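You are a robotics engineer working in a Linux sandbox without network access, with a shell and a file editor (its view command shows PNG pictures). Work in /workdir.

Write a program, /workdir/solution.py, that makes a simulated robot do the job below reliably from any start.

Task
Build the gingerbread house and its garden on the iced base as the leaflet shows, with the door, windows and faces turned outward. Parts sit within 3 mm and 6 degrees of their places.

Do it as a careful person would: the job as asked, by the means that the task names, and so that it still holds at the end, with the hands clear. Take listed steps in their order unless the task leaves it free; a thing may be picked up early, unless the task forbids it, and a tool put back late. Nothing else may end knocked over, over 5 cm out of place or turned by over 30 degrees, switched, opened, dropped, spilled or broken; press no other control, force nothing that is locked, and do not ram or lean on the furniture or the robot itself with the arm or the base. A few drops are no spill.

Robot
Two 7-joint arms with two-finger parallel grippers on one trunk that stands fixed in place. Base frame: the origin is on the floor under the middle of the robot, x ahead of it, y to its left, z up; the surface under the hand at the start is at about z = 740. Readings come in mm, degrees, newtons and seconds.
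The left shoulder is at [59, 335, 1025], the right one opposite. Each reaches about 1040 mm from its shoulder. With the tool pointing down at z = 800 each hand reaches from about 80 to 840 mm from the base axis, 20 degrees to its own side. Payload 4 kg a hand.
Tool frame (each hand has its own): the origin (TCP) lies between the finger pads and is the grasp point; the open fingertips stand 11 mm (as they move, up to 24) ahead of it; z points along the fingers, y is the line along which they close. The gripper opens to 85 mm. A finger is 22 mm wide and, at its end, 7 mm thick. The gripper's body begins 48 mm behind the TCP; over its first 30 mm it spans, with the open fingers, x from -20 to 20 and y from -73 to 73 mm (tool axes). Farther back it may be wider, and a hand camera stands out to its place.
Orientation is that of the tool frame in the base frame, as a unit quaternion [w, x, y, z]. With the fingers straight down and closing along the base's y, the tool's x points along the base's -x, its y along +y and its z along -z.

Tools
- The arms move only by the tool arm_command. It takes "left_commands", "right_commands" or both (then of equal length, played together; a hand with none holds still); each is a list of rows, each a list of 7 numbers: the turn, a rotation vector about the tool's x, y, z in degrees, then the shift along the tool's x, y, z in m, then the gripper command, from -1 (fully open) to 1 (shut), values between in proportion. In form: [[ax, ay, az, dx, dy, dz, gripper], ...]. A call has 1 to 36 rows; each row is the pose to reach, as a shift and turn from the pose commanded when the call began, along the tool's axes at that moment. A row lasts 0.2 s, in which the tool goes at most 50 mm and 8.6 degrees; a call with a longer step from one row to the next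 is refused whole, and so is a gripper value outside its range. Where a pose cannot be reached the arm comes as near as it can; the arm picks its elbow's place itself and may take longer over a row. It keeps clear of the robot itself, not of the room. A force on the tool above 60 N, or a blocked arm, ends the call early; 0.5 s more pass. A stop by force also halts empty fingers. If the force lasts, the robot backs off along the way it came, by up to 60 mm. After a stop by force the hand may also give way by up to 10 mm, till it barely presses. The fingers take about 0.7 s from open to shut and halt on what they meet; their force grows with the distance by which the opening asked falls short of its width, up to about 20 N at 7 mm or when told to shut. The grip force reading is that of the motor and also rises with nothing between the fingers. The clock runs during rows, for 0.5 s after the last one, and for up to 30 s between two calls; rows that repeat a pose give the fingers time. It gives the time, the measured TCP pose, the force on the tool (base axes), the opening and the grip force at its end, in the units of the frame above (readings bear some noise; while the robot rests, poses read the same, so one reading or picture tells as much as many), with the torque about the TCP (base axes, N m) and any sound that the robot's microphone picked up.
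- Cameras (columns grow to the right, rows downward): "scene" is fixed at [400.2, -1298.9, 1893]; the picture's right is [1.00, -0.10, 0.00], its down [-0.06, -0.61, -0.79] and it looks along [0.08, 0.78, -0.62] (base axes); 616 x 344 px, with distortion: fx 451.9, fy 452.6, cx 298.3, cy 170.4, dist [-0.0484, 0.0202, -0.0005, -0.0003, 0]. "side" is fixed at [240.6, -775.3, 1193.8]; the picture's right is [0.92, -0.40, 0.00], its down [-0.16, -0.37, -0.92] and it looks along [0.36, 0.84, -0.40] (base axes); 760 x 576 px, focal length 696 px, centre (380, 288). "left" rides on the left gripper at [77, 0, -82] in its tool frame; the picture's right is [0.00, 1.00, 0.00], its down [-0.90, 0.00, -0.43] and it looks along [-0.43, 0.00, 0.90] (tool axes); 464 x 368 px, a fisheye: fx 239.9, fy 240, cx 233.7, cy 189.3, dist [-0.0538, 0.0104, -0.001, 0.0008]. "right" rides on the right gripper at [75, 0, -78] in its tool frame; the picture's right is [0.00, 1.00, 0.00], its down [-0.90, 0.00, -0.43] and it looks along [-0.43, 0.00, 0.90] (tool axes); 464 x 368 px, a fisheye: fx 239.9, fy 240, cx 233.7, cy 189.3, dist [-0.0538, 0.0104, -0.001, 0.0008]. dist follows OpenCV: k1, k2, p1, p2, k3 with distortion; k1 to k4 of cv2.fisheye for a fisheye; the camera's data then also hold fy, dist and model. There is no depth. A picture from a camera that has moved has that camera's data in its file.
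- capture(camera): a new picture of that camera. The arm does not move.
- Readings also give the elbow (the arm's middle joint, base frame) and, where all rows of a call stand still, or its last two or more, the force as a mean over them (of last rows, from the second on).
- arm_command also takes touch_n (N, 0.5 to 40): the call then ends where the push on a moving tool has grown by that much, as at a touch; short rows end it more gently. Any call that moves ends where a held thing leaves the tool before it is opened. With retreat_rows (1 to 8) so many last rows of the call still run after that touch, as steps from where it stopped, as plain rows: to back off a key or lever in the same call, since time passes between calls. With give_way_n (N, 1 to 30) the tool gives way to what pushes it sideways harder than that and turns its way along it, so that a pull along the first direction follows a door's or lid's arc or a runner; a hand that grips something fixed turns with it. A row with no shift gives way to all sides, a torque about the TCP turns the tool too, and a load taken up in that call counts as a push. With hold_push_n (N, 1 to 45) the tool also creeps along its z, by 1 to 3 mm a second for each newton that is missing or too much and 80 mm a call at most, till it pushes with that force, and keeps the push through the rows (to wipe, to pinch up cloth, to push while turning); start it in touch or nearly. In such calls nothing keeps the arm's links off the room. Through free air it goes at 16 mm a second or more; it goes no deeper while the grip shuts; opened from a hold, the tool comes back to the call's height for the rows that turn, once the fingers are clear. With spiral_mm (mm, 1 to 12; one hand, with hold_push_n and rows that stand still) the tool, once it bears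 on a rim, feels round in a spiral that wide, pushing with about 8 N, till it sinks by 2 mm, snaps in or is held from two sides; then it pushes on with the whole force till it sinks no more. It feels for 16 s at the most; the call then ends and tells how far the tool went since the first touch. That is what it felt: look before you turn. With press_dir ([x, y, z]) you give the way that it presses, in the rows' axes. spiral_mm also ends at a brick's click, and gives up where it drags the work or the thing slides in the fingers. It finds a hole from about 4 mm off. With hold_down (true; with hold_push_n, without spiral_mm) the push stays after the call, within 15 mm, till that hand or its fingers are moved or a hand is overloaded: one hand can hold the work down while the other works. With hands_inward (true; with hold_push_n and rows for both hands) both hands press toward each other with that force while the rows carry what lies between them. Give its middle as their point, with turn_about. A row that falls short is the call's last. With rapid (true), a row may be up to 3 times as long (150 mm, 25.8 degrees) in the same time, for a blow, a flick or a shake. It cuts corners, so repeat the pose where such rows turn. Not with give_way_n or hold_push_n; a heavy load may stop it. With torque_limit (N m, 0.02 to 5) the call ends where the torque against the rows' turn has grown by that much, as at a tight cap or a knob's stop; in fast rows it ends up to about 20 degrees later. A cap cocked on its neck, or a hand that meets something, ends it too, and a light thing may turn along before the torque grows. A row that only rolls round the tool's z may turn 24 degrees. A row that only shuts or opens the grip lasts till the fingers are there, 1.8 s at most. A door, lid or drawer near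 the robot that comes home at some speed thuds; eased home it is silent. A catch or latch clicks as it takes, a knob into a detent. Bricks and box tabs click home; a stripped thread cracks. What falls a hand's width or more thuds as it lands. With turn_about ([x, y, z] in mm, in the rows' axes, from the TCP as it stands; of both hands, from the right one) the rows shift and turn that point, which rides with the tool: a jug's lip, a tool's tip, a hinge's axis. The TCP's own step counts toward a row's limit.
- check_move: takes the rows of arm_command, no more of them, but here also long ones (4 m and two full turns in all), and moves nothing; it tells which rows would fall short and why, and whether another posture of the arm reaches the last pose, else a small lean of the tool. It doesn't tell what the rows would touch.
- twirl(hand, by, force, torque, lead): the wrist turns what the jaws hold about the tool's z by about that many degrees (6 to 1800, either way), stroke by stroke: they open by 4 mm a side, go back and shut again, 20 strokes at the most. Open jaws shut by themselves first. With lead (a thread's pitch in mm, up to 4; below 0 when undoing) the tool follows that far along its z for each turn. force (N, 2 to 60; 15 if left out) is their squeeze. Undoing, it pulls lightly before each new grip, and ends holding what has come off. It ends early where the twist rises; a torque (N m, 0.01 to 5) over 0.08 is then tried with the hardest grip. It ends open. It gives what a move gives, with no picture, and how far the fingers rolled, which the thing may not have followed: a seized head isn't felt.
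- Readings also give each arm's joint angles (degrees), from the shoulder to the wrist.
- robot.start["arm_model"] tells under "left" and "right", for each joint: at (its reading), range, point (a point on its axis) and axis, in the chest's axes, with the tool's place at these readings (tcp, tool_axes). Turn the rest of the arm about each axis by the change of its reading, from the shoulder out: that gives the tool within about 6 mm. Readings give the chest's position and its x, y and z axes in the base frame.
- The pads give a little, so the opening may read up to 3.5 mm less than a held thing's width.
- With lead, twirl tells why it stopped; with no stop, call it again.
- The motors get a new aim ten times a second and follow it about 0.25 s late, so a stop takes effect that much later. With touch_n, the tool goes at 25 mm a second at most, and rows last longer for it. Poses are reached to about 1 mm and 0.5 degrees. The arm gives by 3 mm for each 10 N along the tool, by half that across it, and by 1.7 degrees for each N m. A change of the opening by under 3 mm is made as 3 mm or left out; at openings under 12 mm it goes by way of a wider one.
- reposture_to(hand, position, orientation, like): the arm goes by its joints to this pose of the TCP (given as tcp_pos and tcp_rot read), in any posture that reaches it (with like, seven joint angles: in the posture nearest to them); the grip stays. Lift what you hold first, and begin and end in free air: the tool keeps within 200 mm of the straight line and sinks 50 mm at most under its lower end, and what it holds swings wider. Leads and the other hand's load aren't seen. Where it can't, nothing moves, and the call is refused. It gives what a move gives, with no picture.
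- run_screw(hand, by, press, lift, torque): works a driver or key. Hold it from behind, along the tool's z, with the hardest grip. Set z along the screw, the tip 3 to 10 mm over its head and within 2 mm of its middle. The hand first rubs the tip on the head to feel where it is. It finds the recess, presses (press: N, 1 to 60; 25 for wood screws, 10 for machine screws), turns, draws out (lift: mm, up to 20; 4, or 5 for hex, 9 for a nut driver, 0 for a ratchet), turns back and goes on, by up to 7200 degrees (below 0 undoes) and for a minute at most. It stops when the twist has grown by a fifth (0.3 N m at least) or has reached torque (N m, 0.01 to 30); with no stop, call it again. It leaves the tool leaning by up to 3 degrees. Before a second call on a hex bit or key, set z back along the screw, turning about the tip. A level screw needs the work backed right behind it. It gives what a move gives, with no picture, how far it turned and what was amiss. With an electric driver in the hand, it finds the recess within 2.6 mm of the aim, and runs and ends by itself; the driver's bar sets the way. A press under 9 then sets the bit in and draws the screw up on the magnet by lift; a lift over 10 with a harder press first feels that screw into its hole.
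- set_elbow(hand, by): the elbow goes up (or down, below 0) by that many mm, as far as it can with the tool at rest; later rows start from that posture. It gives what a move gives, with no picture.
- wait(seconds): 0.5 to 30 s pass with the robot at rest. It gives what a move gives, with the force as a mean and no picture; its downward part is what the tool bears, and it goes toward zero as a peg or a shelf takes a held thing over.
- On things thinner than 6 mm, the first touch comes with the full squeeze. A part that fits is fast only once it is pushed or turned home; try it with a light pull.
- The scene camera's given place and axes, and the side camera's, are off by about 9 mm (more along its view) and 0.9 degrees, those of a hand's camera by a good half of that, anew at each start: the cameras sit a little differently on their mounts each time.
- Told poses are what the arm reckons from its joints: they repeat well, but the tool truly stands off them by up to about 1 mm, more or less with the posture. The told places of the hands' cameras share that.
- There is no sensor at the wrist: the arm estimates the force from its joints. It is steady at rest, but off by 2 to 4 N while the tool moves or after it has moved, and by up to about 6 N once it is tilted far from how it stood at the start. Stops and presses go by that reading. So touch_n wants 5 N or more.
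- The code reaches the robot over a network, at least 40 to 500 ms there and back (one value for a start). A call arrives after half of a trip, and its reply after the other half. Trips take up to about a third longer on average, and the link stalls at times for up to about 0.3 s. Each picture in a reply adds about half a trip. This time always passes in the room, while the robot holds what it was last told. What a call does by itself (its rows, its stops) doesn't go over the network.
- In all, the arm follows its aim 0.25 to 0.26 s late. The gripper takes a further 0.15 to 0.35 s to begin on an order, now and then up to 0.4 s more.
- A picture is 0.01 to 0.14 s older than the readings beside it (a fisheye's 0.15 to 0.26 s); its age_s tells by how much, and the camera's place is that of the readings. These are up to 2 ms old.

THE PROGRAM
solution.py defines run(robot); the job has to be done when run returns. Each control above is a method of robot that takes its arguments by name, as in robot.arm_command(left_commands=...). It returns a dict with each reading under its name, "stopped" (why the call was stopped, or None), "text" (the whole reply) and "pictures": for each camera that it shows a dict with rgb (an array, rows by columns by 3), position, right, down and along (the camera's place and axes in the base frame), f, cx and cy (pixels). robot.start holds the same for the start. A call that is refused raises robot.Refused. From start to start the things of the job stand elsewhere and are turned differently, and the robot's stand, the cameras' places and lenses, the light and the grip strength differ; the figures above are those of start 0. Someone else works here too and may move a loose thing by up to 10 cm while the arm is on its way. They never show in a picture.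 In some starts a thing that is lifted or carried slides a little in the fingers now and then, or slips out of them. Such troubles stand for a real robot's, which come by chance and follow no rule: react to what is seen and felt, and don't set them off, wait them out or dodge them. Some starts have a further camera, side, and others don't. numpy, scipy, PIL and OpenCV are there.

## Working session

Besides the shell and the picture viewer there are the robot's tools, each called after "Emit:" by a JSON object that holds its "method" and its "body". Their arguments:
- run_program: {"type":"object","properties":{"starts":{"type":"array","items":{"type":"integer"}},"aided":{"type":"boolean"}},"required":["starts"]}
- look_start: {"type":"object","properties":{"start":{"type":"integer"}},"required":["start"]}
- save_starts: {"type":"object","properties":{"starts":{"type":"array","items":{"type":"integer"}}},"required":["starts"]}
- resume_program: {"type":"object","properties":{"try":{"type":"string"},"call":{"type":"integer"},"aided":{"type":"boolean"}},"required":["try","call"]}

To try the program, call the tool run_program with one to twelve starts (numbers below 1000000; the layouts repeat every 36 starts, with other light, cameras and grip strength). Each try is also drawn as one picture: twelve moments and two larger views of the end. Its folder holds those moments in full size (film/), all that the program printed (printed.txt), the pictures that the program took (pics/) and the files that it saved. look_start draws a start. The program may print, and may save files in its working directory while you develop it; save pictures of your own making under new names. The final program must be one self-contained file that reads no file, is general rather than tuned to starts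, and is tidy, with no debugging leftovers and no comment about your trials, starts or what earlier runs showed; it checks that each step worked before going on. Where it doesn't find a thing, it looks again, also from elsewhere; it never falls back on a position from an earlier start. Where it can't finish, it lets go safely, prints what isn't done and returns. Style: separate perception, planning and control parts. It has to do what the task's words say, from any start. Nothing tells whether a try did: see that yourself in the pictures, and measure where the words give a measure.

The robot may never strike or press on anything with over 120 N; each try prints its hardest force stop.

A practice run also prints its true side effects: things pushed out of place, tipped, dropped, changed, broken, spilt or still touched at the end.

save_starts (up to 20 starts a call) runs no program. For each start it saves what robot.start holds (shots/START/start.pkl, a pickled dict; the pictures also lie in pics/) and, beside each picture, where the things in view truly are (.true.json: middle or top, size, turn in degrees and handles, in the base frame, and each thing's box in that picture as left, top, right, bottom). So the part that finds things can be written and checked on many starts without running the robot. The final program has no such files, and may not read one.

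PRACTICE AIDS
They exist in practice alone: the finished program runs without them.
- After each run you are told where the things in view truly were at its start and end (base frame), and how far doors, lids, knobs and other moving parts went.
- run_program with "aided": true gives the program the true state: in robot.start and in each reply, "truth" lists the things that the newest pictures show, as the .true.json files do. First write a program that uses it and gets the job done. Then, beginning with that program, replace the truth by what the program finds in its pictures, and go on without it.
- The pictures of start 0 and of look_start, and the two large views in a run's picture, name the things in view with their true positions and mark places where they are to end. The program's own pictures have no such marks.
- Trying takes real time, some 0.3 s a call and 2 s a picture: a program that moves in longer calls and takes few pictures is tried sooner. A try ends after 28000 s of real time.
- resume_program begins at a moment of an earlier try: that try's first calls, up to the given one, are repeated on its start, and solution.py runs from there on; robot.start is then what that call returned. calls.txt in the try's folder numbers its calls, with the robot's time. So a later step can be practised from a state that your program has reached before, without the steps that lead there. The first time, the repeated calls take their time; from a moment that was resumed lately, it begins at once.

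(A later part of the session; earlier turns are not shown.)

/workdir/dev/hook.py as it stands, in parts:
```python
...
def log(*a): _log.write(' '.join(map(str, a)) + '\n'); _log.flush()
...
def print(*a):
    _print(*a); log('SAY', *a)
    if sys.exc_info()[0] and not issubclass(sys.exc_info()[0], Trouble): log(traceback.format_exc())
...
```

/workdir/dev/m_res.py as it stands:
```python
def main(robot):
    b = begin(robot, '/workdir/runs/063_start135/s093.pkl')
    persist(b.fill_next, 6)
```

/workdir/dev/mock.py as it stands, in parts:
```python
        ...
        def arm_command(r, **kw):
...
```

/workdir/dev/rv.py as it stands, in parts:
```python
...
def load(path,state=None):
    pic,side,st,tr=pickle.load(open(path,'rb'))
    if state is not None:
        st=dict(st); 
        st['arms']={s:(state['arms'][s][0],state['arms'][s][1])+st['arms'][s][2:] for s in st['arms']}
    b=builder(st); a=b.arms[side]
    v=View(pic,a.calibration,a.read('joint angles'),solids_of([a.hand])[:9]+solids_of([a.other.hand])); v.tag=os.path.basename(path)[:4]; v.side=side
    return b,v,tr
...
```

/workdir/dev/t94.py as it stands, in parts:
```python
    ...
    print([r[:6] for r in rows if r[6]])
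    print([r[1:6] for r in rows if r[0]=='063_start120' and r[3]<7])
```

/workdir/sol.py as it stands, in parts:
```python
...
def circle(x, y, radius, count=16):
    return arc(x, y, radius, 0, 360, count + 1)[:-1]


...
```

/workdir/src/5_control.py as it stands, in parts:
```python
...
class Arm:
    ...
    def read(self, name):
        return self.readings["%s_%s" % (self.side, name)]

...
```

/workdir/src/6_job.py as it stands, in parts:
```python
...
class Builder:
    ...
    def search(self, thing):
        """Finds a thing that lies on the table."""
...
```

```bash
cd /workdir && python - <<'E'
import pickle,collections,numpy as np
rows=pickle.load(open('dev/grips.pkl','rb'))
S=[r for r in rows if 6.5<r[3]<9 and r[1] and 'stick' in r[1]]
by=collections.defaultdict(list)
for r in S: by[r[0]].append('%.1f>%.1f/%.0f'%(r[3],r[4],r[5]))
print(' | '.join(k[-3:]+' '+' '.join(v) for k,v in list(by.items())[-60:]))
C=np.array([r[3:6] for r in rows if 6.1<r[3]<6.45 and r[0]>='045' and r[5]<10])
for w in np.unique(C[:,1]): 
    f=C[C[:,1]==w,2]; print(w,len(f),np.percentile(f,[5,25,50,75,95]).round(1))
E
grep -B8 -A3 crash runs/051_start105/log.txt | cut -c1-200
```

```text
100 7.2>9.5/6 | 105 7.2>9.4/8 | t76 7.2>9.6/5 7.2>9.6/7 | t78 7.2>9.6/6 7.2>9.6/8 | t80 7.2>9.5/7 7.2>9.2/16 | t83 7.2>9.7/6 7.2>9.7/7 | t98 7.2>9.5/4 7.2>9.2/12 | t99 7.2>9.1/19 | t72 7.2>9.1/18 | t92 7.2>9.5/6 | 108 7.2>9.5/8 7.2>9.1/8 | 110 7.2>9.6/6 7.2>9.2/15 | 111 7.2>9.7/6 7.2>9.7/8 7.2>8.5/23 | 112 7.2>8.8/21 | 113 7.2>9.6/6 7.2>9.3/17 | 114 7.2>9.6/5 7.2>9.6/7 | 115 7.2>9.3/20 7.2>9.3/9 | 116 7.2>9.6/6 7.2>9.6/5 | 117 7.2>9.5/8 | 118 7.2>9.2/21 7.2>9.2/8 | 119 7.2>9.8/6 7.2>9.8/5 7.2>9.0/21 | 109 7.2>9.7/13 | 117 7.2>9.5/9 7.2>9.1/21 | 121 7.2>9.5/7 7.2>9.2/18 | 122 7.2>9.5/7 7.2>9.2/18 |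 123 7.2>9.7/9 7.2>9.7/7 | 124 7.2>9.4/20 7.2>9.4/19 | 127 7.2>9.5/7 7.2>9.1/22 | 128 7.2>9.1/13 7.2>6.8/0 7.1>8.0/0 7.1>6.1/0 7.0>6.5/0 6.9>6.8/0 7.2>9.1/14 | 129 7.2>9.6/5 | 108 7.2>9.5/8 | 112 7.2>9.6/20 7.2>9.6/18 7.2>9.2/9 | 120 7.2>9.3/23 7.2>9.3/24 7.2>9.3/22 7.2>9.3/10 | 125 7.2>10.0/6 7.2>9.2/12 | 128 7.2>9.1/13 | 108 7.2>9.5/8 7.2>9.1/18 | 112 7.2>9.2/22 7.2>9.2/9 | 123 7.2>9.2/10 7.2>8.5/22 | 126 7.2>9.7/4 7.2>9.7/5 | 127 7.2>9.5/7 7.2>9.1/10 | 128 7.2>9.1/13 7.2>9.1/13 | 112 7.2>9.2/9 | 108 7.2>9.5/7 7.2>9.5/8 | 120 7.2>9.3/21 7.2>9.3/23 | 125 7.2>9.7/6 7.2>9.7/4 | 130 7.2>9.7/7 7.2>6.9/0 7.1>8.1/0 7.1>6.0/0 7.0>6.0/0 6.9>6.4/0 | 131 7.2>9.7/6 7.2>9.1/16 | 132 7.2>9.5/11 7.2>8.5/24 | 133 7.2>9.7/5 7.2>9.2/11 | 134 7.2>9.6/6 7.2>6.8/0 7.1>8.0/0 7.1>6.0/0 7.0>6.0/0 6.9>6.4/0 7.2>9.6/5 | 135 7.2>9.2/11 | 130 7.2>9.7/5 7.2>9.7/7 | 136 7.2>9.3/20 7.2>9.3/21 | 137 7.2>9.7/10 7.2>9.7/8 | 138 7.2>9.2/15 7.2>9.5/6 | 139 7.2>9.6/3 | 140 7.2>9.6/6 7.2>8.0/0 7.1>6.4/0 7.1>6.8/0 7.0>8.0/0 6.9>7.6/0 7.2>9.6/6 | 141 7.2>9.1/10 7.2>9.6/6 | 142 7.2>9.6/5 | 143 7.2>9.6/4 7.2>9.1/16
6.6 23 [0.2 0.9 2.8 3.2 4.3]
6.7 105 [0.2 1.3 2.  2.7 3.8]
6.8 234 [0.3 1.4 2.2 3.  3.7]
6.9 61 [0.2 1.3 2.3 3.1 5.3]
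7.0 34 [0.  1.1 2.4 3.5 5.3]
7.1 68 [0.  0.9 2.2 3.1 4.4]
7.2 240 [0.  0.5 1.9 3.1 4.9]
7.3 42 [0.1 0.8 2.  2.8 3.6]
7.6 1 [2.5 2.5 2.5 2.5 2.5]
11.3 1 [0. 0. 0. 0. 0.]
PICK window gable left call 121 cost 1.4 lean 3 hold [  0.    -0.   115.38   0.    -0.   180.  ] cpu 80
  move 123 left [764.96 382.78 928.14] err [ 0.01 -0.43 -0.31 -0.11  0.09  0.14] F [-1.2, -1.9, -0.8] w 35.7 0.0 j [ -2  64  15  21 -14  93  93] tw 87 t 289.5 
  look v124 left t 289.5
    fit wall rack 1 [-0.93  0.15 -0.01  0.    0.    0.32] 323/419
    fit window gable 1 [-0.04  1.94  0.02  1.19  0.   -1.47] 103/134
  move 125 left [767.65 384.47 913.18] err [ 0.37  0.08 -0.3  -0.11  0.06 -0.27] F [1.0, -1.6, -0.5] w 35.7 0.0 j [ -2  65  15  22 -14  91  94] tw 87 t 291.3 
  move 126 left [769.74 384.58 873.24] err [ 0.69 -0.    0.26  0.14 -0.32  0.31] F [0.5, -0.8, 2.9] w 35.7 0.1 j [ -1  65  14  29 -13  83  96] tw 87 t 294.6 
  grip 127 left 23 23.4 0.0
   !! call 128 arm_command None ['heard: crash']
  grip 128 left 6.4 8.0 31.2
  move 129 left [769.09 384.35 887.66] err [-0.13 -0.33 -0.5   0.02 -0.15  0.21] F [0.0, -1.2, -0.3] w 8.0 31.1 j [ -2  65  14  27 -13  86  95] tw 87 t 299.3 
PUT window gable call 129
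```

```bash
cd /workdir && cat > dev/probe.sh <<'E'
#!/bin/bash
# probe.sh SIDE "list of calls, each a list of openings"
cat > /workdir/solution.py <<F
def run(robot):
    s = '$1'
    for ws in $2:
        r = robot.arm_command(**{s + '_commands': [[0.0] * 6 + [1 - 2 * w / 85] for w in ws]})
        print(ws, r['time_s'], r[s + '_gripper_width'], r[s + '_finger_force'], r[s + '_ft_force'], 'crash' in r['text'])
        if 'crash' in r['text']: break
F
E
chmod +x dev/probe.sh; dev/probe.sh left "[[7.0,7.0],[23,23],[6.4,6.4]]"
```

```text
(no output)
```

Emit:
{"method": "resume_program", "body": {"try": "runs/071_start141", "call": 278}}

```text
start 141: the program ran to its end; ended at 668 s after 3 calls; force stops 0; side effects: gb fence0 is still touched; picture: runs/072_start141/film.png
truly, at the start (base frame, mm): iced gingerbread base middle [552.0, 47.0, 748.0], turned -176.0 degrees; gingerbread wall middle [629.0, 375.0, 783.0], turned -86.0 degrees; gingerbread wall middle [677.0, 378.0, 783.0], turned -86.0 degrees; gingerbread door gable middle [724.0, 382.0, 813.0], turned -86.0 degrees; gingerbread window gable middle [772.0, 386.0, 813.0], turned -86.0 degrees; gingerbread fence middle [622.0, -206.0, 770.0], turned -92.0 degrees; gingerbread fence middle [617.0, -310.0, 770.0], turned -92.0 degrees; gingerbread man middle [687.0, -191.0, 787.0], turned -92.0 degrees; snowman cookie middle [684.0, -266.0, 781.0], turned -92.0 degrees; forked tree cookie middle [751.0, -211.0, 790.0], turned -92.0 degrees; pointed tree cookie middle [747.0, -315.0, 794.0], turned -92.0 degrees; gingerbread roof middle [493.0, 372.0, 753.0], turned 17.0 degrees; candy cane middle [661.0, -344.0, 784.0], turned -92.0 degrees; gingerbread roof middle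 [410.0, -190.0, 753.0], turned -149.0 degrees; candy cane middle [701.0, -346.0, 784.0], turned -92.0 degrees; peppermint stick middle [561.0, 22.0, 761.0], turned 80.0 degrees
truly, at the end (base frame, mm): iced gingerbread base middle [552.0, 47.0, 748.0], turned -176.0 degrees; gingerbread wall middle [535.0, 10.0, 793.0], turned -85.0 degrees; gingerbread wall middle [635.0, 17.0, 793.0], turned 94.0 degrees; gingerbread door gable middle [581.0, 64.0, 811.0], turned -176.0 degrees; gingerbread window gable middle [589.0, -36.0, 811.0], turned 4.0 degrees; gingerbread fence middle [621.0, -206.0, 770.0], turned -92.0 degrees; gingerbread fence middle [437.0, 131.0, 768.0], turned -176.0 degrees; gingerbread man middle [507.0, 115.0, 785.0], turned -175.0 degrees; snowman cookie middle [445.0, 73.0, 779.0], turned -176.0 degrees; forked tree cookie middle [452.0, -12.0, 788.0], turned -175.0 degrees; pointed tree cookie middle [747.0, -315.0, 794.0], turned -92.0 degrees; gingerbread roof middle [634.0, 18.0, 854.0], turned 4.0 degrees; candy cane middle [661.0, -345.0, 783.0], turned -92.0 degrees; gingerbread roof middle [536.0, 10.0, 854.0], turned -176.0 degrees; candy cane middle [701.0, -347.0, 783.0], turned -92.0 degrees; peppermint stick middle [585.0, 15.0, 884.0], turned -176.0 degrees
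[7.0, 7.0] 664.8 7.2 2.2 [-1.7, 1.5, 0.0] False
[23, 23] 666.2 23.3 0.0 [-0.6, 2.1, -0.4] False
[6.4, 6.4] 667.7 7.2 2.5 [-1.8, 0.2, 0.1] False
```

```bash
cd /workdir; dev/probe.sh left "[[6.7,6.7],[23,23],[6.8,6.8],[23,23],[6.9,6.9],[23,23],[7.0,7.0],[23,23],[7.1,7.1],[23,23],[7.2,7.2],[23,23],[7.3,7.3],[23,23],[7.4,7.4],[23,23],[7.0,7.0],[23,23],[6.9,6.9],[23,23],[6.8,6.8],[23,23],[6.7,6.7]]"
```

```text
(no output)
```

Emit:
{"method": "resume_program", "body": {"try": "runs/071_start141", "call": 278}}

```text
start 141: the program ran to its end; ended at 697 s after 23 calls; force stops 0; side effects: gb fence0 is still touched; picture: runs/073_start141/film.png
truly, at the start (base frame, mm): iced gingerbread base middle [552.0, 47.0, 748.0], turned -176.0 degrees; gingerbread wall middle [629.0, 375.0, 783.0], turned -86.0 degrees; gingerbread wall middle [677.0, 378.0, 783.0], turned -86.0 degrees; gingerbread door gable middle [724.0, 382.0, 813.0], turned -86.0 degrees; gingerbread window gable middle [772.0, 386.0, 813.0], turned -86.0 degrees; gingerbread fence middle [622.0, -206.0, 770.0], turned -92.0 degrees; gingerbread fence middle [617.0, -310.0, 770.0], turned -92.0 degrees; gingerbread man middle [687.0, -191.0, 787.0], turned -92.0 degrees; snowman cookie middle [684.0, -266.0, 781.0], turned -92.0 degrees; forked tree cookie middle [751.0, -211.0, 790.0], turned -92.0 degrees; pointed tree cookie middle [747.0, -315.0, 794.0], turned -92.0 degrees; gingerbread roof middle [493.0, 372.0, 753.0], turned 17.0 degrees; candy cane middle [661.0, -344.0, 784.0], turned -92.0 degrees; gingerbread roof middle [410.0, -190.0, 753.0], turned -149.0 degrees; candy cane middle [701.0, -346.0, 784.0], turned -92.0 degrees; peppermint stick middle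 [561.0, 22.0, 761.0], turned 80.0 degrees
truly, at the end (base frame, mm): iced gingerbread base middle [552.0, 47.0, 748.0], turned -176.0 degrees; gingerbread wall middle [535.0, 10.0, 793.0], turned -85.0 degrees; gingerbread wall middle [635.0, 17.0, 793.0], turned 94.0 degrees; gingerbread door gable middle [581.0, 64.0, 811.0], turned -176.0 degrees; gingerbread window gable middle [589.0, -36.0, 811.0], turned 4.0 degrees; gingerbread fence middle [621.0, -206.0, 770.0], turned -92.0 degrees; gingerbread fence middle [437.0, 131.0, 768.0], turned -176.0 degrees; gingerbread man middle [507.0, 115.0, 785.0], turned -175.0 degrees; snowman cookie middle [445.0, 73.0, 779.0], turned -176.0 degrees; forked tree cookie middle [452.0, -12.0, 788.0], turned -175.0 degrees; pointed tree cookie middle [747.0, -315.0, 794.0], turned -92.0 degrees; gingerbread roof middle [634.0, 18.0, 854.0], turned 4.0 degrees; candy cane middle [661.0, -345.0, 783.0], turned -92.0 degrees; gingerbread roof middle [536.0, 10.0, 854.0], turned -176.0 degrees; candy cane middle [701.0, -347.0, 783.0], turned -92.0 degrees; peppermint stick middle [585.0, 15.0, 884.0], turned -176.0 degrees
[6.7, 6.7] 664.8 7.2 2.2 [-1.7, 1.4, 0.0] False
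[23, 23] 666.2 23.3 0.0 [-0.6, 2.1, -0.4] False
[6.8, 6.8] 667.7 7.2 2.5 [-1.8, 0.2, 0.1] False
[23, 23] 669.2 23.3 0.0 [-0.7, -0.2, -0.4] False
[6.9, 6.9] 670.6 7.2 3.2 [-1.6, 0.3, -0.8] False
[23, 23] 672.3 22.8 0.0 [-0.6, 1.3, -0.8] False
[7.0, 7.0] 673.7 7.2 3.3 [-1.4, 0.9, -0.4] False
[23, 23] 675.2 22.8 0.1 [-0.4, -0.7, -1.6] False
[7.1, 7.1] 676.6 7.9 0.1 [-0.4, -0.7, -1.5] False
[23, 23] 678.1 22.8 0.0 [-0.4, -0.8, -1.5] False
[7.2, 7.2] 679.8 7.9 0.1 [-0.3, -0.7, -1.5] False
[23, 23] 681.2 22.8 0.1 [-0.3, -0.7, -1.6] False
[7.3, 7.3] 682.7 7.9 0.1 [-0.4, -0.8, -1.5] False
[23, 23] 684.1 22.8 0.0 [-0.3, -0.8, -1.6] False
[7.4, 7.4] 685.6 7.9 0.1 [-0.3, -0.8, -1.6] False
[23, 23] 687.0 22.8 0.1 [1.0, -0.5, -1.2] False
[7.0, 7.0] 688.5 7.7 0.0 [1.0, -0.5, -1.1] False
[23, 23] 690.0 22.8 0.1 [1.1, -0.5, -1.1] False
[6.9, 6.9] 691.4 7.7 0.0 [1.0, -0.4, -1.2] False
[23, 23] 692.9 22.3 0.0 [1.1, -0.4, -1.1] False
[6.8, 6.8] 694.3 7.2 0.1 [1.0, -0.5, -1.1] False
[23, 23] 695.8 23.3 0.0 [1.2, -0.5, -1.1] False
[6.7, 6.7] 697.2 7.2 0.8 [0.6, -0.3, -1.1] False
```

```bash
cd /workdir && cat > solution.py <<'E'
import numpy as np
def run(robot):
    s = 'left'; rng = np.random.default_rng(0); f = open('log.txt', 'w')
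    def g(w):
        r = robot.arm_command(**{s + '_commands': [[0.0] * 6 + [1 - 2 * w / 85]] * 2})
        return r[s + '_gripper_width'], r[s + '_finger_force'], 'crash' in r['text']
    w0, o = 23, 23.3
    for k in range(150):
        a = 6.9 if k == 0 else round(rng.uniform(6.55, 7.25), 2)
        r = g(a); print(w0, o, a, *r, file=f, flush=True)
        if r[2]: break
        w0 = round(rng.uniform(14, 26), 1); o = g(w0)[0]
E
python - <<'E'
import re,glob,numpy as np
exec(open('/workdir/dev/t96.py').read().split('def rep')[0].replace("'runs/","'/workdir/runs/").replace("d[5:]","d[14:]"))
for k in range(4):
    f=np.array([r['g'][k][1] for r in rows if len(r['g'])>k]); print(k,len(f),np.percentile(f,[10,25,50,75,90,95,99,100]).round(1))
for run in ('051_start105','063_start120','071_start141'): print(run,[[g[1] for g in r['g']] for r in rows if r['run']==run])
E
```

```text
0 494 [ 0.1  0.5  1.8  3.3  4.3  4.9  6.3 31.6]
1 243 [1.  1.6 2.2 2.8 3.2 3.4 3.9 4.3]
2 68 [1.8 2.  2.5 3.1 3.5 3.6 3.9 4.1]
3 6 [1.8 2.  2.4 2.6 2.8 2.8 2.9 2.9]
051_start105 [[0.1, 2.6], [31.2]]
063_start120 [[0.3, 3.9], [4.2], [0.1, 1.9], [5.1], [1.0, 3.6], [5.0], [1.7, 3.6], [22.2]]
071_start141 [[0.1, 1.1, 3.5], [0.1, 0.9, 2.5], [4.2], [2.8], [2.2], [2.2], [4.4], [0.0, 0.8, 2.5], [31.6]]
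```

Emit:
{"method": "resume_program", "body": {"try": "runs/071_start141", "call": 278}}

```text
start 141: the program ran to its end; ended at 1104 s after 300 calls; force stops 0; side effects: none; picture: runs/074_start141/film.png
truly, at the start (base frame, mm): iced gingerbread base middle [552.0, 47.0, 748.0], turned -176.0 degrees; gingerbread wall middle [629.0, 375.0, 783.0], turned -86.0 degrees; gingerbread wall middle [677.0, 378.0, 783.0], turned -86.0 degrees; gingerbread door gable middle [724.0, 382.0, 813.0], turned -86.0 degrees; gingerbread window gable middle [772.0, 386.0, 813.0], turned -86.0 degrees; gingerbread fence middle [622.0, -206.0, 770.0], turned -92.0 degrees; gingerbread fence middle [617.0, -310.0, 770.0], turned -92.0 degrees; gingerbread man middle [687.0, -191.0, 787.0], turned -92.0 degrees; snowman cookie middle [684.0, -266.0, 781.0], turned -92.0 degrees; forked tree cookie middle [751.0, -211.0, 790.0], turned -92.0 degrees; pointed tree cookie middle [747.0, -315.0, 794.0], turned -92.0 degrees; gingerbread roof middle [493.0, 372.0, 753.0], turned 17.0 degrees; candy cane middle [661.0, -344.0, 784.0], turned -92.0 degrees; gingerbread roof middle [410.0, -190.0, 753.0], turned -149.0 degrees; candy cane middle [701.0, -346.0, 784.0], turned -92.0 degrees; peppermint stick middle [561.0, 22.0, 761.0], turned 80.0 degrees
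truly, at the end (base frame, mm): iced gingerbread base middle [552.0, 47.0, 748.0], turned -176.0 degrees; gingerbread wall middle [535.0, 10.0, 793.0], turned -85.0 degrees; gingerbread wall middle [635.0, 17.0, 793.0], turned 94.0 degrees; gingerbread door gable middle [581.0, 64.0, 811.0], turned -176.0 degrees; gingerbread window gable middle [589.0, -36.0, 811.0], turned 4.0 degrees; gingerbread fence middle [623.0, -206.0, 770.0], turned -92.0 degrees; gingerbread fence middle [437.0, 131.0, 768.0], turned -176.0 degrees; gingerbread man middle [507.0, 115.0, 785.0], turned -175.0 degrees; snowman cookie middle [445.0, 73.0, 779.0], turned -176.0 degrees; forked tree cookie middle [452.0, -12.0, 788.0], turned -175.0 degrees; pointed tree cookie middle [748.0, -315.0, 794.0], turned -93.0 degrees; gingerbread roof middle [634.0, 18.0, 854.0], turned 4.0 degrees; candy cane middle [663.0, -346.0, 783.0], turned -92.0 degrees; gingerbread roof middle [536.0, 10.0, 854.0], turned -176.0 degrees; candy cane middle [703.0, -347.0, 783.0], turned -93.0 degrees; peppermint stick middle [585.0, 15.0, 884.0], turned -176.0 degrees
```

```bash
cd /workdir && cat > dev/t97.py <<'E'
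import numpy as np, sys, cv2
a=np.array([[float(x) for x in l.split()[:5]] for l in open(sys.argv[1])])
im=np.full((420,1200,3),255,np.uint8)
def sc(x0,xs,lo,hi,ys,name):
    for x,y in zip(xs,ys): cv2.circle(im,(int(x0+(x-lo)/(hi-lo)*370),int(390-y*55)),3,(200,0,0),-1)
    cv2.putText(im,'%s %.1f..%.1f'%(name,lo,hi),(x0,415),0,0.5,(0,0,0))
    for k in range(8): cv2.line(im,(x0,390-k*55),(x0+370,390-k*55),(220,220,220))
sc(10,a[:,2],a[:,2].min(),a[:,2].max(),a[:,4],'ask'); sc(410,np.arange(len(a)),0,len(a),a[:,4],'trial'); sc(810,a[:,0],a[:,0].min(),a[:,0].max(),a[:,4],'start')
cv2.imwrite('v/a.png',im)
print(a[:40,[0,1,2,3,4]].round(2).tolist())
E
python dev/t97.py runs/074_start141/log.txt
```

```text
[[23.0, 23.3, 6.9, 7.2, 2.2], [21.6, 21.1, 6.74, 7.2, 2.5], [14.5, 13.9, 6.56, 7.7, 3.4], [23.8, 24.0, 7.19, 7.2, 2.1], [21.3, 20.9, 7.06, 7.9, 0.0], [20.5, 20.9, 7.2, 7.7, 0.1], [23.8, 23.5, 6.55, 7.2, 4.8], [24.3, 24.7, 6.57, 7.2, 4.5], [22.8, 22.8, 6.67, 6.7, 3.7], [24.4, 24.7, 6.93, 7.7, 0.0], [17.6, 17.5, 6.85, 7.7, 0.5], [14.3, 14.4, 6.64, 7.7, 0.7], [22.0, 22.3, 7.0, 7.2, 1.3], [21.4, 21.1, 6.82, 7.2, 2.4], [26.0, 25.9, 7.24, 7.9, 0.1], [22.2, 22.1, 7.01, 7.9, 0.0], [22.3, 22.1, 6.82, 7.7, 0.1], [15.6, 15.6, 7.06, 7.7, 0.2], [20.3, 20.4, 6.77, 7.7, 0.3], [19.8, 19.2, 7.17, 7.2, 1.0], [25.2, 25.2, 6.8, 6.7, 2.7], [20.9, 20.9, 6.78, 7.2, 3.9], [21.1, 20.9, 6.79, 7.7, 0.0], [18.7, 18.7, 7.17, 7.7, 0.0], [16.7, 16.3, 6.99, 7.2, 0.3], [15.0, 15.1, 7.13, 7.2, 1.7], [23.4, 22.8, 6.72, 6.7, 3.0], [24.5, 24.7, 6.59, 6.7, 4.1], [18.0, 17.5, 6.66, 6.7, 4.1], [19.4, 19.7, 7.11, 7.7, 0.0], [16.8, 16.3, 6.59, 7.2, 0.0], [18.9, 19.2, 6.69, 6.7, 0.9], [15.1, 14.9, 6.96, 7.9, 0.0], [17.6, 18.0, 7.02, 7.9, 0.0], [16.4, 16.1, 7.21, 7.9, 0.0], [18.4, 18.0, 6.62, 6.7, 2.1], [21.5, 22.1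, 7.2, 7.7, 0.0], [19.3, 19.7, 7.22, 7.7, 0.1], [20.0, 19.7, 6.85, 7.2, 0.1], [21.4, 21.1, 7.25, 6.7, 0.8]]
```

View /workdir/v/a.png

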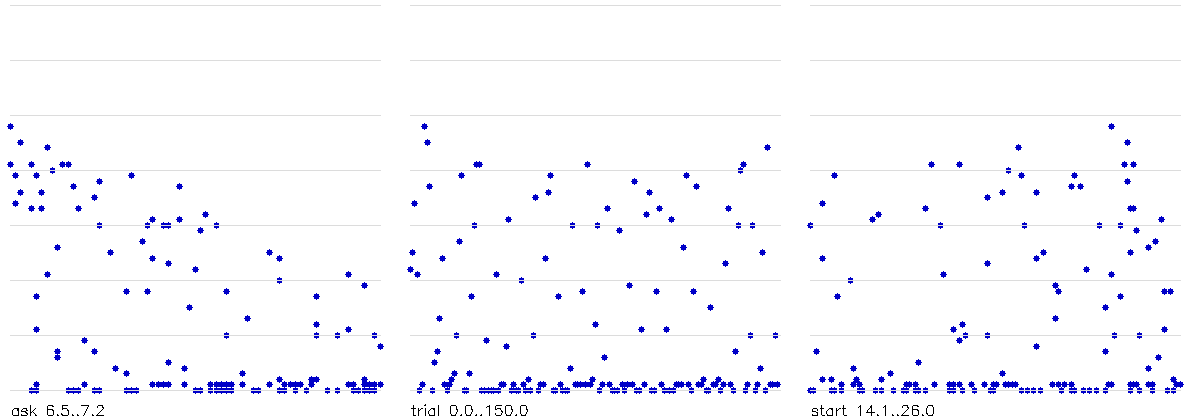

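```bash
cd /workdir && python - <<'E'
import glob,re
n=0; roofs=0
for d in sorted(glob.glob('runs/0[3-9]*')):
    try: L=open(d+'/log.txt').read().split('\n')
    except: continue
    if not any('locate base' in l for l in L[:12]): continue
    n+=1; part=None; f=None; k=0
    for i,l in enumerate(L):
        if l.startswith('PICK'): part=' '.join(l.split()[1:3]); k+=1; roofs+='roof' in part; phase='carry'
        if l.startswith('PUT'): phase='put'
        m=re.search(r' w ([\d.]+) ([\d.]+) j',l)
        if m: f=m[2]
        if 'left the tool' in l and '!!' in l and 'DROP' not in L[i-1]:
            p=re.search(r'tcp_pos: (\[.*?\])',L[i+1]); snd=l[l.index('['):]
            print(d[5:],part,'pick#',k,phase,re.search(r'row \d+',l)[0],'F',f,p[1],snd,[x[4:60] for x in L[i:] if x.startswith('SAY Stop')])
print(n,roofs)
E
sed -n '/^def locate/,/^def calibrate/p' src/3_perception.py | head -150
```

```text
039_start19 door gable pick# 5 put row 19 F 6.4 [658.7, 396.2, 844.8] [] []
039_start22 peppermint stick pick# 1 carry row 2 F 0.1 [525.8, 132.1, 768.4] [] ['Stopped: the second roof was not found. Not done: left r']
039_start22 second roof pick# 8 put row 6 F 4.5 [279.2, 539.5, 1089.7] ['heard: crash'] ['Stopped: the second roof was not found. Not done: left r']
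043_start20 peppermint stick pick# 1 carry row 6 F 0.0 [315.0, 71.0, 768.8] [] ['Stopped: the peppermint stick slipped out of the hand. N']
043_start20 peppermint stick pick# 2 carry row 5 F 0.0 [313.9, 71.9, 768.6] [] ['Stopped: the peppermint stick slipped out of the hand. N']
043_start20 peppermint stick pick# 3 carry row 10 F 0.1 [312.6, 71.5, 768.5] [] ['Stopped: the peppermint stick slipped out of the hand. N']
043_start20 peppermint stick pick# 4 carry row 5 F 0.0 [310.9, 71.8, 768.6] [] ['Stopped: the peppermint stick slipped out of the hand. N']
043_start4 peppermint stick pick# 1 carry row 9 F 0.1 [532.4, 255.0, 779.0] [] ['Stopped: the peppermint stick was not in its place. Not ']
043_start4 peppermint stick pick# 2 carry row 9 F 0.1 [543.0, 267.1, 778.5] [] ['Stopped: the peppermint stick was not in its place. Not ']
044_start20 peppermint stick pick# 1 carry row 20 F 0.1 [313.6, 70.6, 768.4] [] ['Stopped: the peppermint stick slipped out of the hand. N']
044_start20 peppermint stick pick# 2 carry row 14 F 0.1 [311.7, 71.2, 768.8] [] ['Stopped: the peppermint stick slipped out of the hand. N']
044_start20 peppermint stick pick# 3 carry row 12 F 0.0 [368.8, 125.6, 768.6] [] ['Stopped: the peppermint stick slipped out of the hand. N']
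044_start20 peppermint stick pick# 4 carry row 11 F 0.1 [368.4, 125.4, 768.7] [] ['Stopped: the peppermint stick slipped out of the hand. N']
044_start4 peppermint stick pick# 1 put row 12 F 0.0 [466.8, 254.9, 802.0] [] []
050_start47 second roof pick# 6 put row 8 F 3.6 [577.2, 95.0, 889.4] [] ['Stopped: the second roof was not found. Not done: right ']
050_start64 peppermint stick pick# 1 put row 10 F 6.4 [380.1, 619.9, 1089.3] [] ['Stopped: the door gable has fallen over. Not done: door ']
050_start64 door gable pick# 8 put row 3 F 3.9 [469.8, -75.9, 849.6] [] ['Stopped: the door gable has fallen over. Not done: door ']
051_start100 second roof pick# 6 put row 7 F 6.1 [444.9, 102.4, 934.4] ['heard: crash'] ['Stopped: the second roof was not found. Not done: right ']
056_start110 first roof pick# 8 carry row 19 F 3.2 [688.1, 87.4, 806.3] [] []
056_start111 peppermint stick pick# 1 carry row 6 F 6.5 [686.4, 4.9, 788.8] [] []
056_start119 peppermint stick pick# 11 carry row 15 F 5.6 [503.7, 181.9, 792.3] [] []
061_start123 first roof pick# 7 carry row 6 F 4.8 [586.2, 316.0, 806.0] [] []
063_start125 first roof pick# 7 carry row 7 F 4.2 [533.0, 149.8, 804.8] [] []
071_start139 second roof pick# 7 put row 10 F 1.9 [528.1, 78.0, 966.2] [] ['Stopped: the left roof is not seen in its place. Not don']
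071_start142 first roof pick# 6 carry row 23 F 4.4 [490.2, 95.2, 889.9] [] ['Stopped: the right roof is out of reach. Not done: right']
91 133
def locate(scene, views, thing):
    """Searches the pictures for a thing on the table, and moves it there. Tells whether it was found."""
    *footprint, turns = FOOTPRINTS[thing.model]
    others = scene.cloud(without=scene.family(thing) + supports(scene, thing.model) + [scene["peppermint stick"]])
    sigma = {BASE: (15, 15, 6, 3, 3, 5), LEAFLET: (15, 15, 0.1, 0.1, 0.1, 3)}.get(thing.model, (15, 15, 4, 0.7, 0.7, 5))
    fits = []
    for view in views:
        for pose, turn in itertools.product(find_rectangles(view, *footprint), turns):
            if (norm(others - pose[:3, 3], axis=1) > 30).all():
                for start in resting_poses(scene, thing.model, pose @ frame(rz=turn)):
                    in_line = shifted(start, view.at_height(view.project(pose[:3, 3]), max(start[2, 3], pose[2, 3])) - pose[:3, 3])
                    in_line[2] = start[2]
                    fits.append(scene.fit([view], thing, sigma, (10, 5, 3, 2), start=in_line @ inverse(thing.pose)))
    best = best_fit(fits)
    if best.hits >= 40 and best.score > 0.5:
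        thing.correct(best.change)
        return True
    return False


def confirm(scene, views, thing):
    """Refits a thing that lies on the table. Tells whether it is about where it was thought to be."""
    members = [member for member in scene.family(thing) if member.model not in (CANE, STICK)]
    fit = best_fit(scene.fit(views, thing, FLAT, (10, 5, 3, 2), None, start @ inverse(thing.pose), members)
                   for start in resting_poses(scene, thing.model, thing.pose))
    if fit.score > 0.5:
        thing.correct(fit.change)
    return fit.score > 0.5


def register(scene, view):
    """Refits the base, which may have slid, to one picture, and so takes up the arm's error there. False if it is gone."""
    base = scene["base"]
    tight, loose = (scene.fit([view], base, sigma, radii, members=[base])
                    for sigma, radii in ((STEADY, (4, 2, 2)), (FLAT, (12, 6, 3, 2))))
    fit = loose if loose.score > 0.5 and loose.hits > 1.3 * tight.hits + 15 else tight
    if fit.score > 0.3:
        base.correct(fit.change)
    return fit.score > 0.3 or fit.count < 40


def measure(scene, view, part, sigma, about=None, starts=(np.eye(4),), least=0.4):
    """Refits a part, from the best of some motions to try first. Tells whether it was seen."""
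    fit = best_fit(scene.fit([view], part, sigma, (12, 6, 3, 2), about, start) for start in starts)
    if fit.score > least:
        part.correct(fit.change)
    if part.model is STICK:
        part.put(align_stick(view, part.pose), part.parent)
    return fit.score > least


def measure_in_hand(scene, view, part, tool):
    """Refits a held part, also one that has swung about the line along which the fingers close."""
    pads = tool @ frame(z=12)
    if part.model in ROD_IN_HAND:
        measure(scene, view, part, ROD_IN_HAND[part.model], pads, least=0.25)
    elif not measure(scene, view, part, IN_HAND, pads):
        measure(scene, view, part, IN_HAND, pads, [pads @ frame(ry=swing) @ inverse(pads) for swing in range(-24, 25, 8)])


def measure_rise(scene, view, part):
    """Refits a held part that may have been pushed up between the fingers. Tells whether it was seen."""
    return measure(scene, view, part, UPWARD, None, [frame(*part.pose[:3, 2] * rise) for rise in (0, 6, 12)], 0.25)


def measure_edge_on(scene, view, part, tool, slides):
    """Finds how a cookie has slid in its plane between the fingers, from where its brown ends in the picture."""
    fan = view.eye + np.array([(-math.sin(angle), 0, math.cos(angle)) for angle in np.arange(-0.3, 1.3, 0.002)]) @ tool[:3, :3].T * 140
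    flat = apply(inverse(part.pose), fan) * (1, 0, 1)
    rays = apply(part.pose, np.r_[flat - (0, 1, 0), flat + (0, 1, 0)]) - view.eye
    labels, own = view.labels_at(view.eye + rays[None])[0], BROWN | GREEN
    behind, colours = first_hits(solids_of(thing for thing in scene if thing is not part), view.eye, rays)
    evidence = ((labels & own > 0) & (colours & own == 0)) * 1.0 - (labels & PALE > 0)
    evidence = np.maximum(evidence, np.roll(evidence, -2))      # a blurred edge looks pale a little too early

    def worth(slide):
        covered = first_hits(solids_of([part]), view.eye - part.pose[:3, :3] @ slide, rays)[0] < behind
        return evidence[covered].sum() - np.abs(slide) @ (2.0, 0, 1.5)

    part.put(part.pose @ frame(*max(slides, key=worth)), part.parent)


def measure_stem(scene, view, cane):
    """Finds how a held cane has turned about its hook, from its pink and from how it covers the dark holes in the base."""
    base = scene["base"].pose
    pixels = view.project(apply(cane.pose, (0, 0, -TAB_DEPTH))).round() + np.mgrid[-22:23, -22:23].reshape(2, -1).T
    ground = apply(inverse(base), view.at_height(pixels, base[2, 3]))
    over_hole = np.min([norm(ground - (x, CANE_Y, 0), axis=1) for x in CANE_X], axis=0) < 4.8
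    red, green, _ = view.sample(view.rgb, pixels[None])[0].T
    dark, rays = view.sample(view.labels, pixels[None])[0] & (BROWN | DARK | TAN) > 0, view.rays(pixels)
    pink = (red - green) / (red + green + 1)
    evidence = np.where(over_hole, 1 - 2.0 * dark, np.clip(8 * ~dark * (pink - np.median(pink[~dark])) - 0.15, -0.15, 0.3))

    def pose(turn):
        return cane.pose @ frame(*HOOK, *turn) @ inverse(frame(*HOOK))

    def worth(turn):
        return evidence[np.isfinite(CANE.solids[0].entry(pose(turn), view.eye, rays))].sum() - 0.5 * norm(turn)

    best = np.zeros(2)
    for step in (1.5, 0.3):
        best = max(best + step * np.mgrid[-5:6, -5:6].reshape(2, -1).T, key=worth)
    cane.put(pose(best), cane.parent)


def red_streaks(scene, view):
    """For each straight red streak that no known thing explains: its length and the pixels at its two ends."""
    red = cv2.morphologyEx(np.uint8(view.labels == RED), cv2.MORPH_CLOSE, np.ones((3, 3)))
    count, blobs = cv2.connectedComponents(red)
    things = [thing for thing in scene if thing.model not in (BASE, RACK, STICK)]
    for k in range(1, count):
        pixels = np.argwhere(blobs == k)[:, ::-1].astype(float)
        pixels = pixels[view.shows(pixels) & (view.rays(pixels)[:, 2] < -0.4)]
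        if len(pixels) >= 20 and np.isfinite(view.first_hits(things, view.rays(pixels))[0]).mean() < 0.4:
            points = view.at_height(pixels, TABLE_Z + 10)
            middle = points.mean(0)
            axes = np.linalg.svd(points - middle, full_matrices=False)[2]
            along, across = axes[:2] @ (points - middle).T
            if across.std() < min(8.0, np.ptp(along) / 5) and in_work_area(middle):
                yield np.ptp(along), view.project(middle + np.outer([along.min(), along.max()], axes[0]))


def resting_heights(scene, ends):
    """The heights of a stick's ends as it lies on the table, on boards or across their edges."""
    shares = np.linspace((1, 0), (0, 1), 51)
    return TABLE_Z + STICK_RADIUS + linprog((1, 1), -shares, -ground(supports(scene, STICK), shares @ ends)).x


def align_stick(view, pose):
    """The stick's pose, moved along itself to where its stripes end. An end that is seen askew counts for less."""
    shifts, half, eye = np.arange(-30, 30, 0.25), STICK_LENGTH / 2, apply(inverse(pose), view.eye)
    side, worth = unit(np.cross(eye, (1, 0, 0))), -20 * np.abs(shifts)
    for end, across in itertools.product((-1, 1), range(-6, 7)):
        slope = (half - end * eye[0]) / norm(eye[1:])
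        rim = half + slope * math.sqrt(max(STICK_RADIUS ** 2 - across ** 2, 0))
        along = shifts[:, None] + end * (rim + np.array([-2, -1, 1, 2]))
        pixels = view.project(apply(pose, along[..., None] * (1, 0, 0) + side * across))
        red, green, blue = view.sample(view.rgb, pixels, cv2.INTER_LINEAR).transpose(2, 0, 1)
        stripes = np.maximum(red - green - 2 * np.abs(green - blue), 0) + red / 4 * (abs(across) < 3)
        worth += stripes @ (1, 1, -1, -1) * view.shows(pixels).all(1) / (1 + slope ** 2) ** 2
    return pose @ frame(shifts[worth.argmax()])


def stick_axis(pose, share=1.0, count=15):
    return apply(pose, np.outer(np.linspace(-share, share, count), (STICK_LENGTH / 2, 0, 0)))


def lies_on_stick(base):
    return slant(base.pose) > 0.8
```

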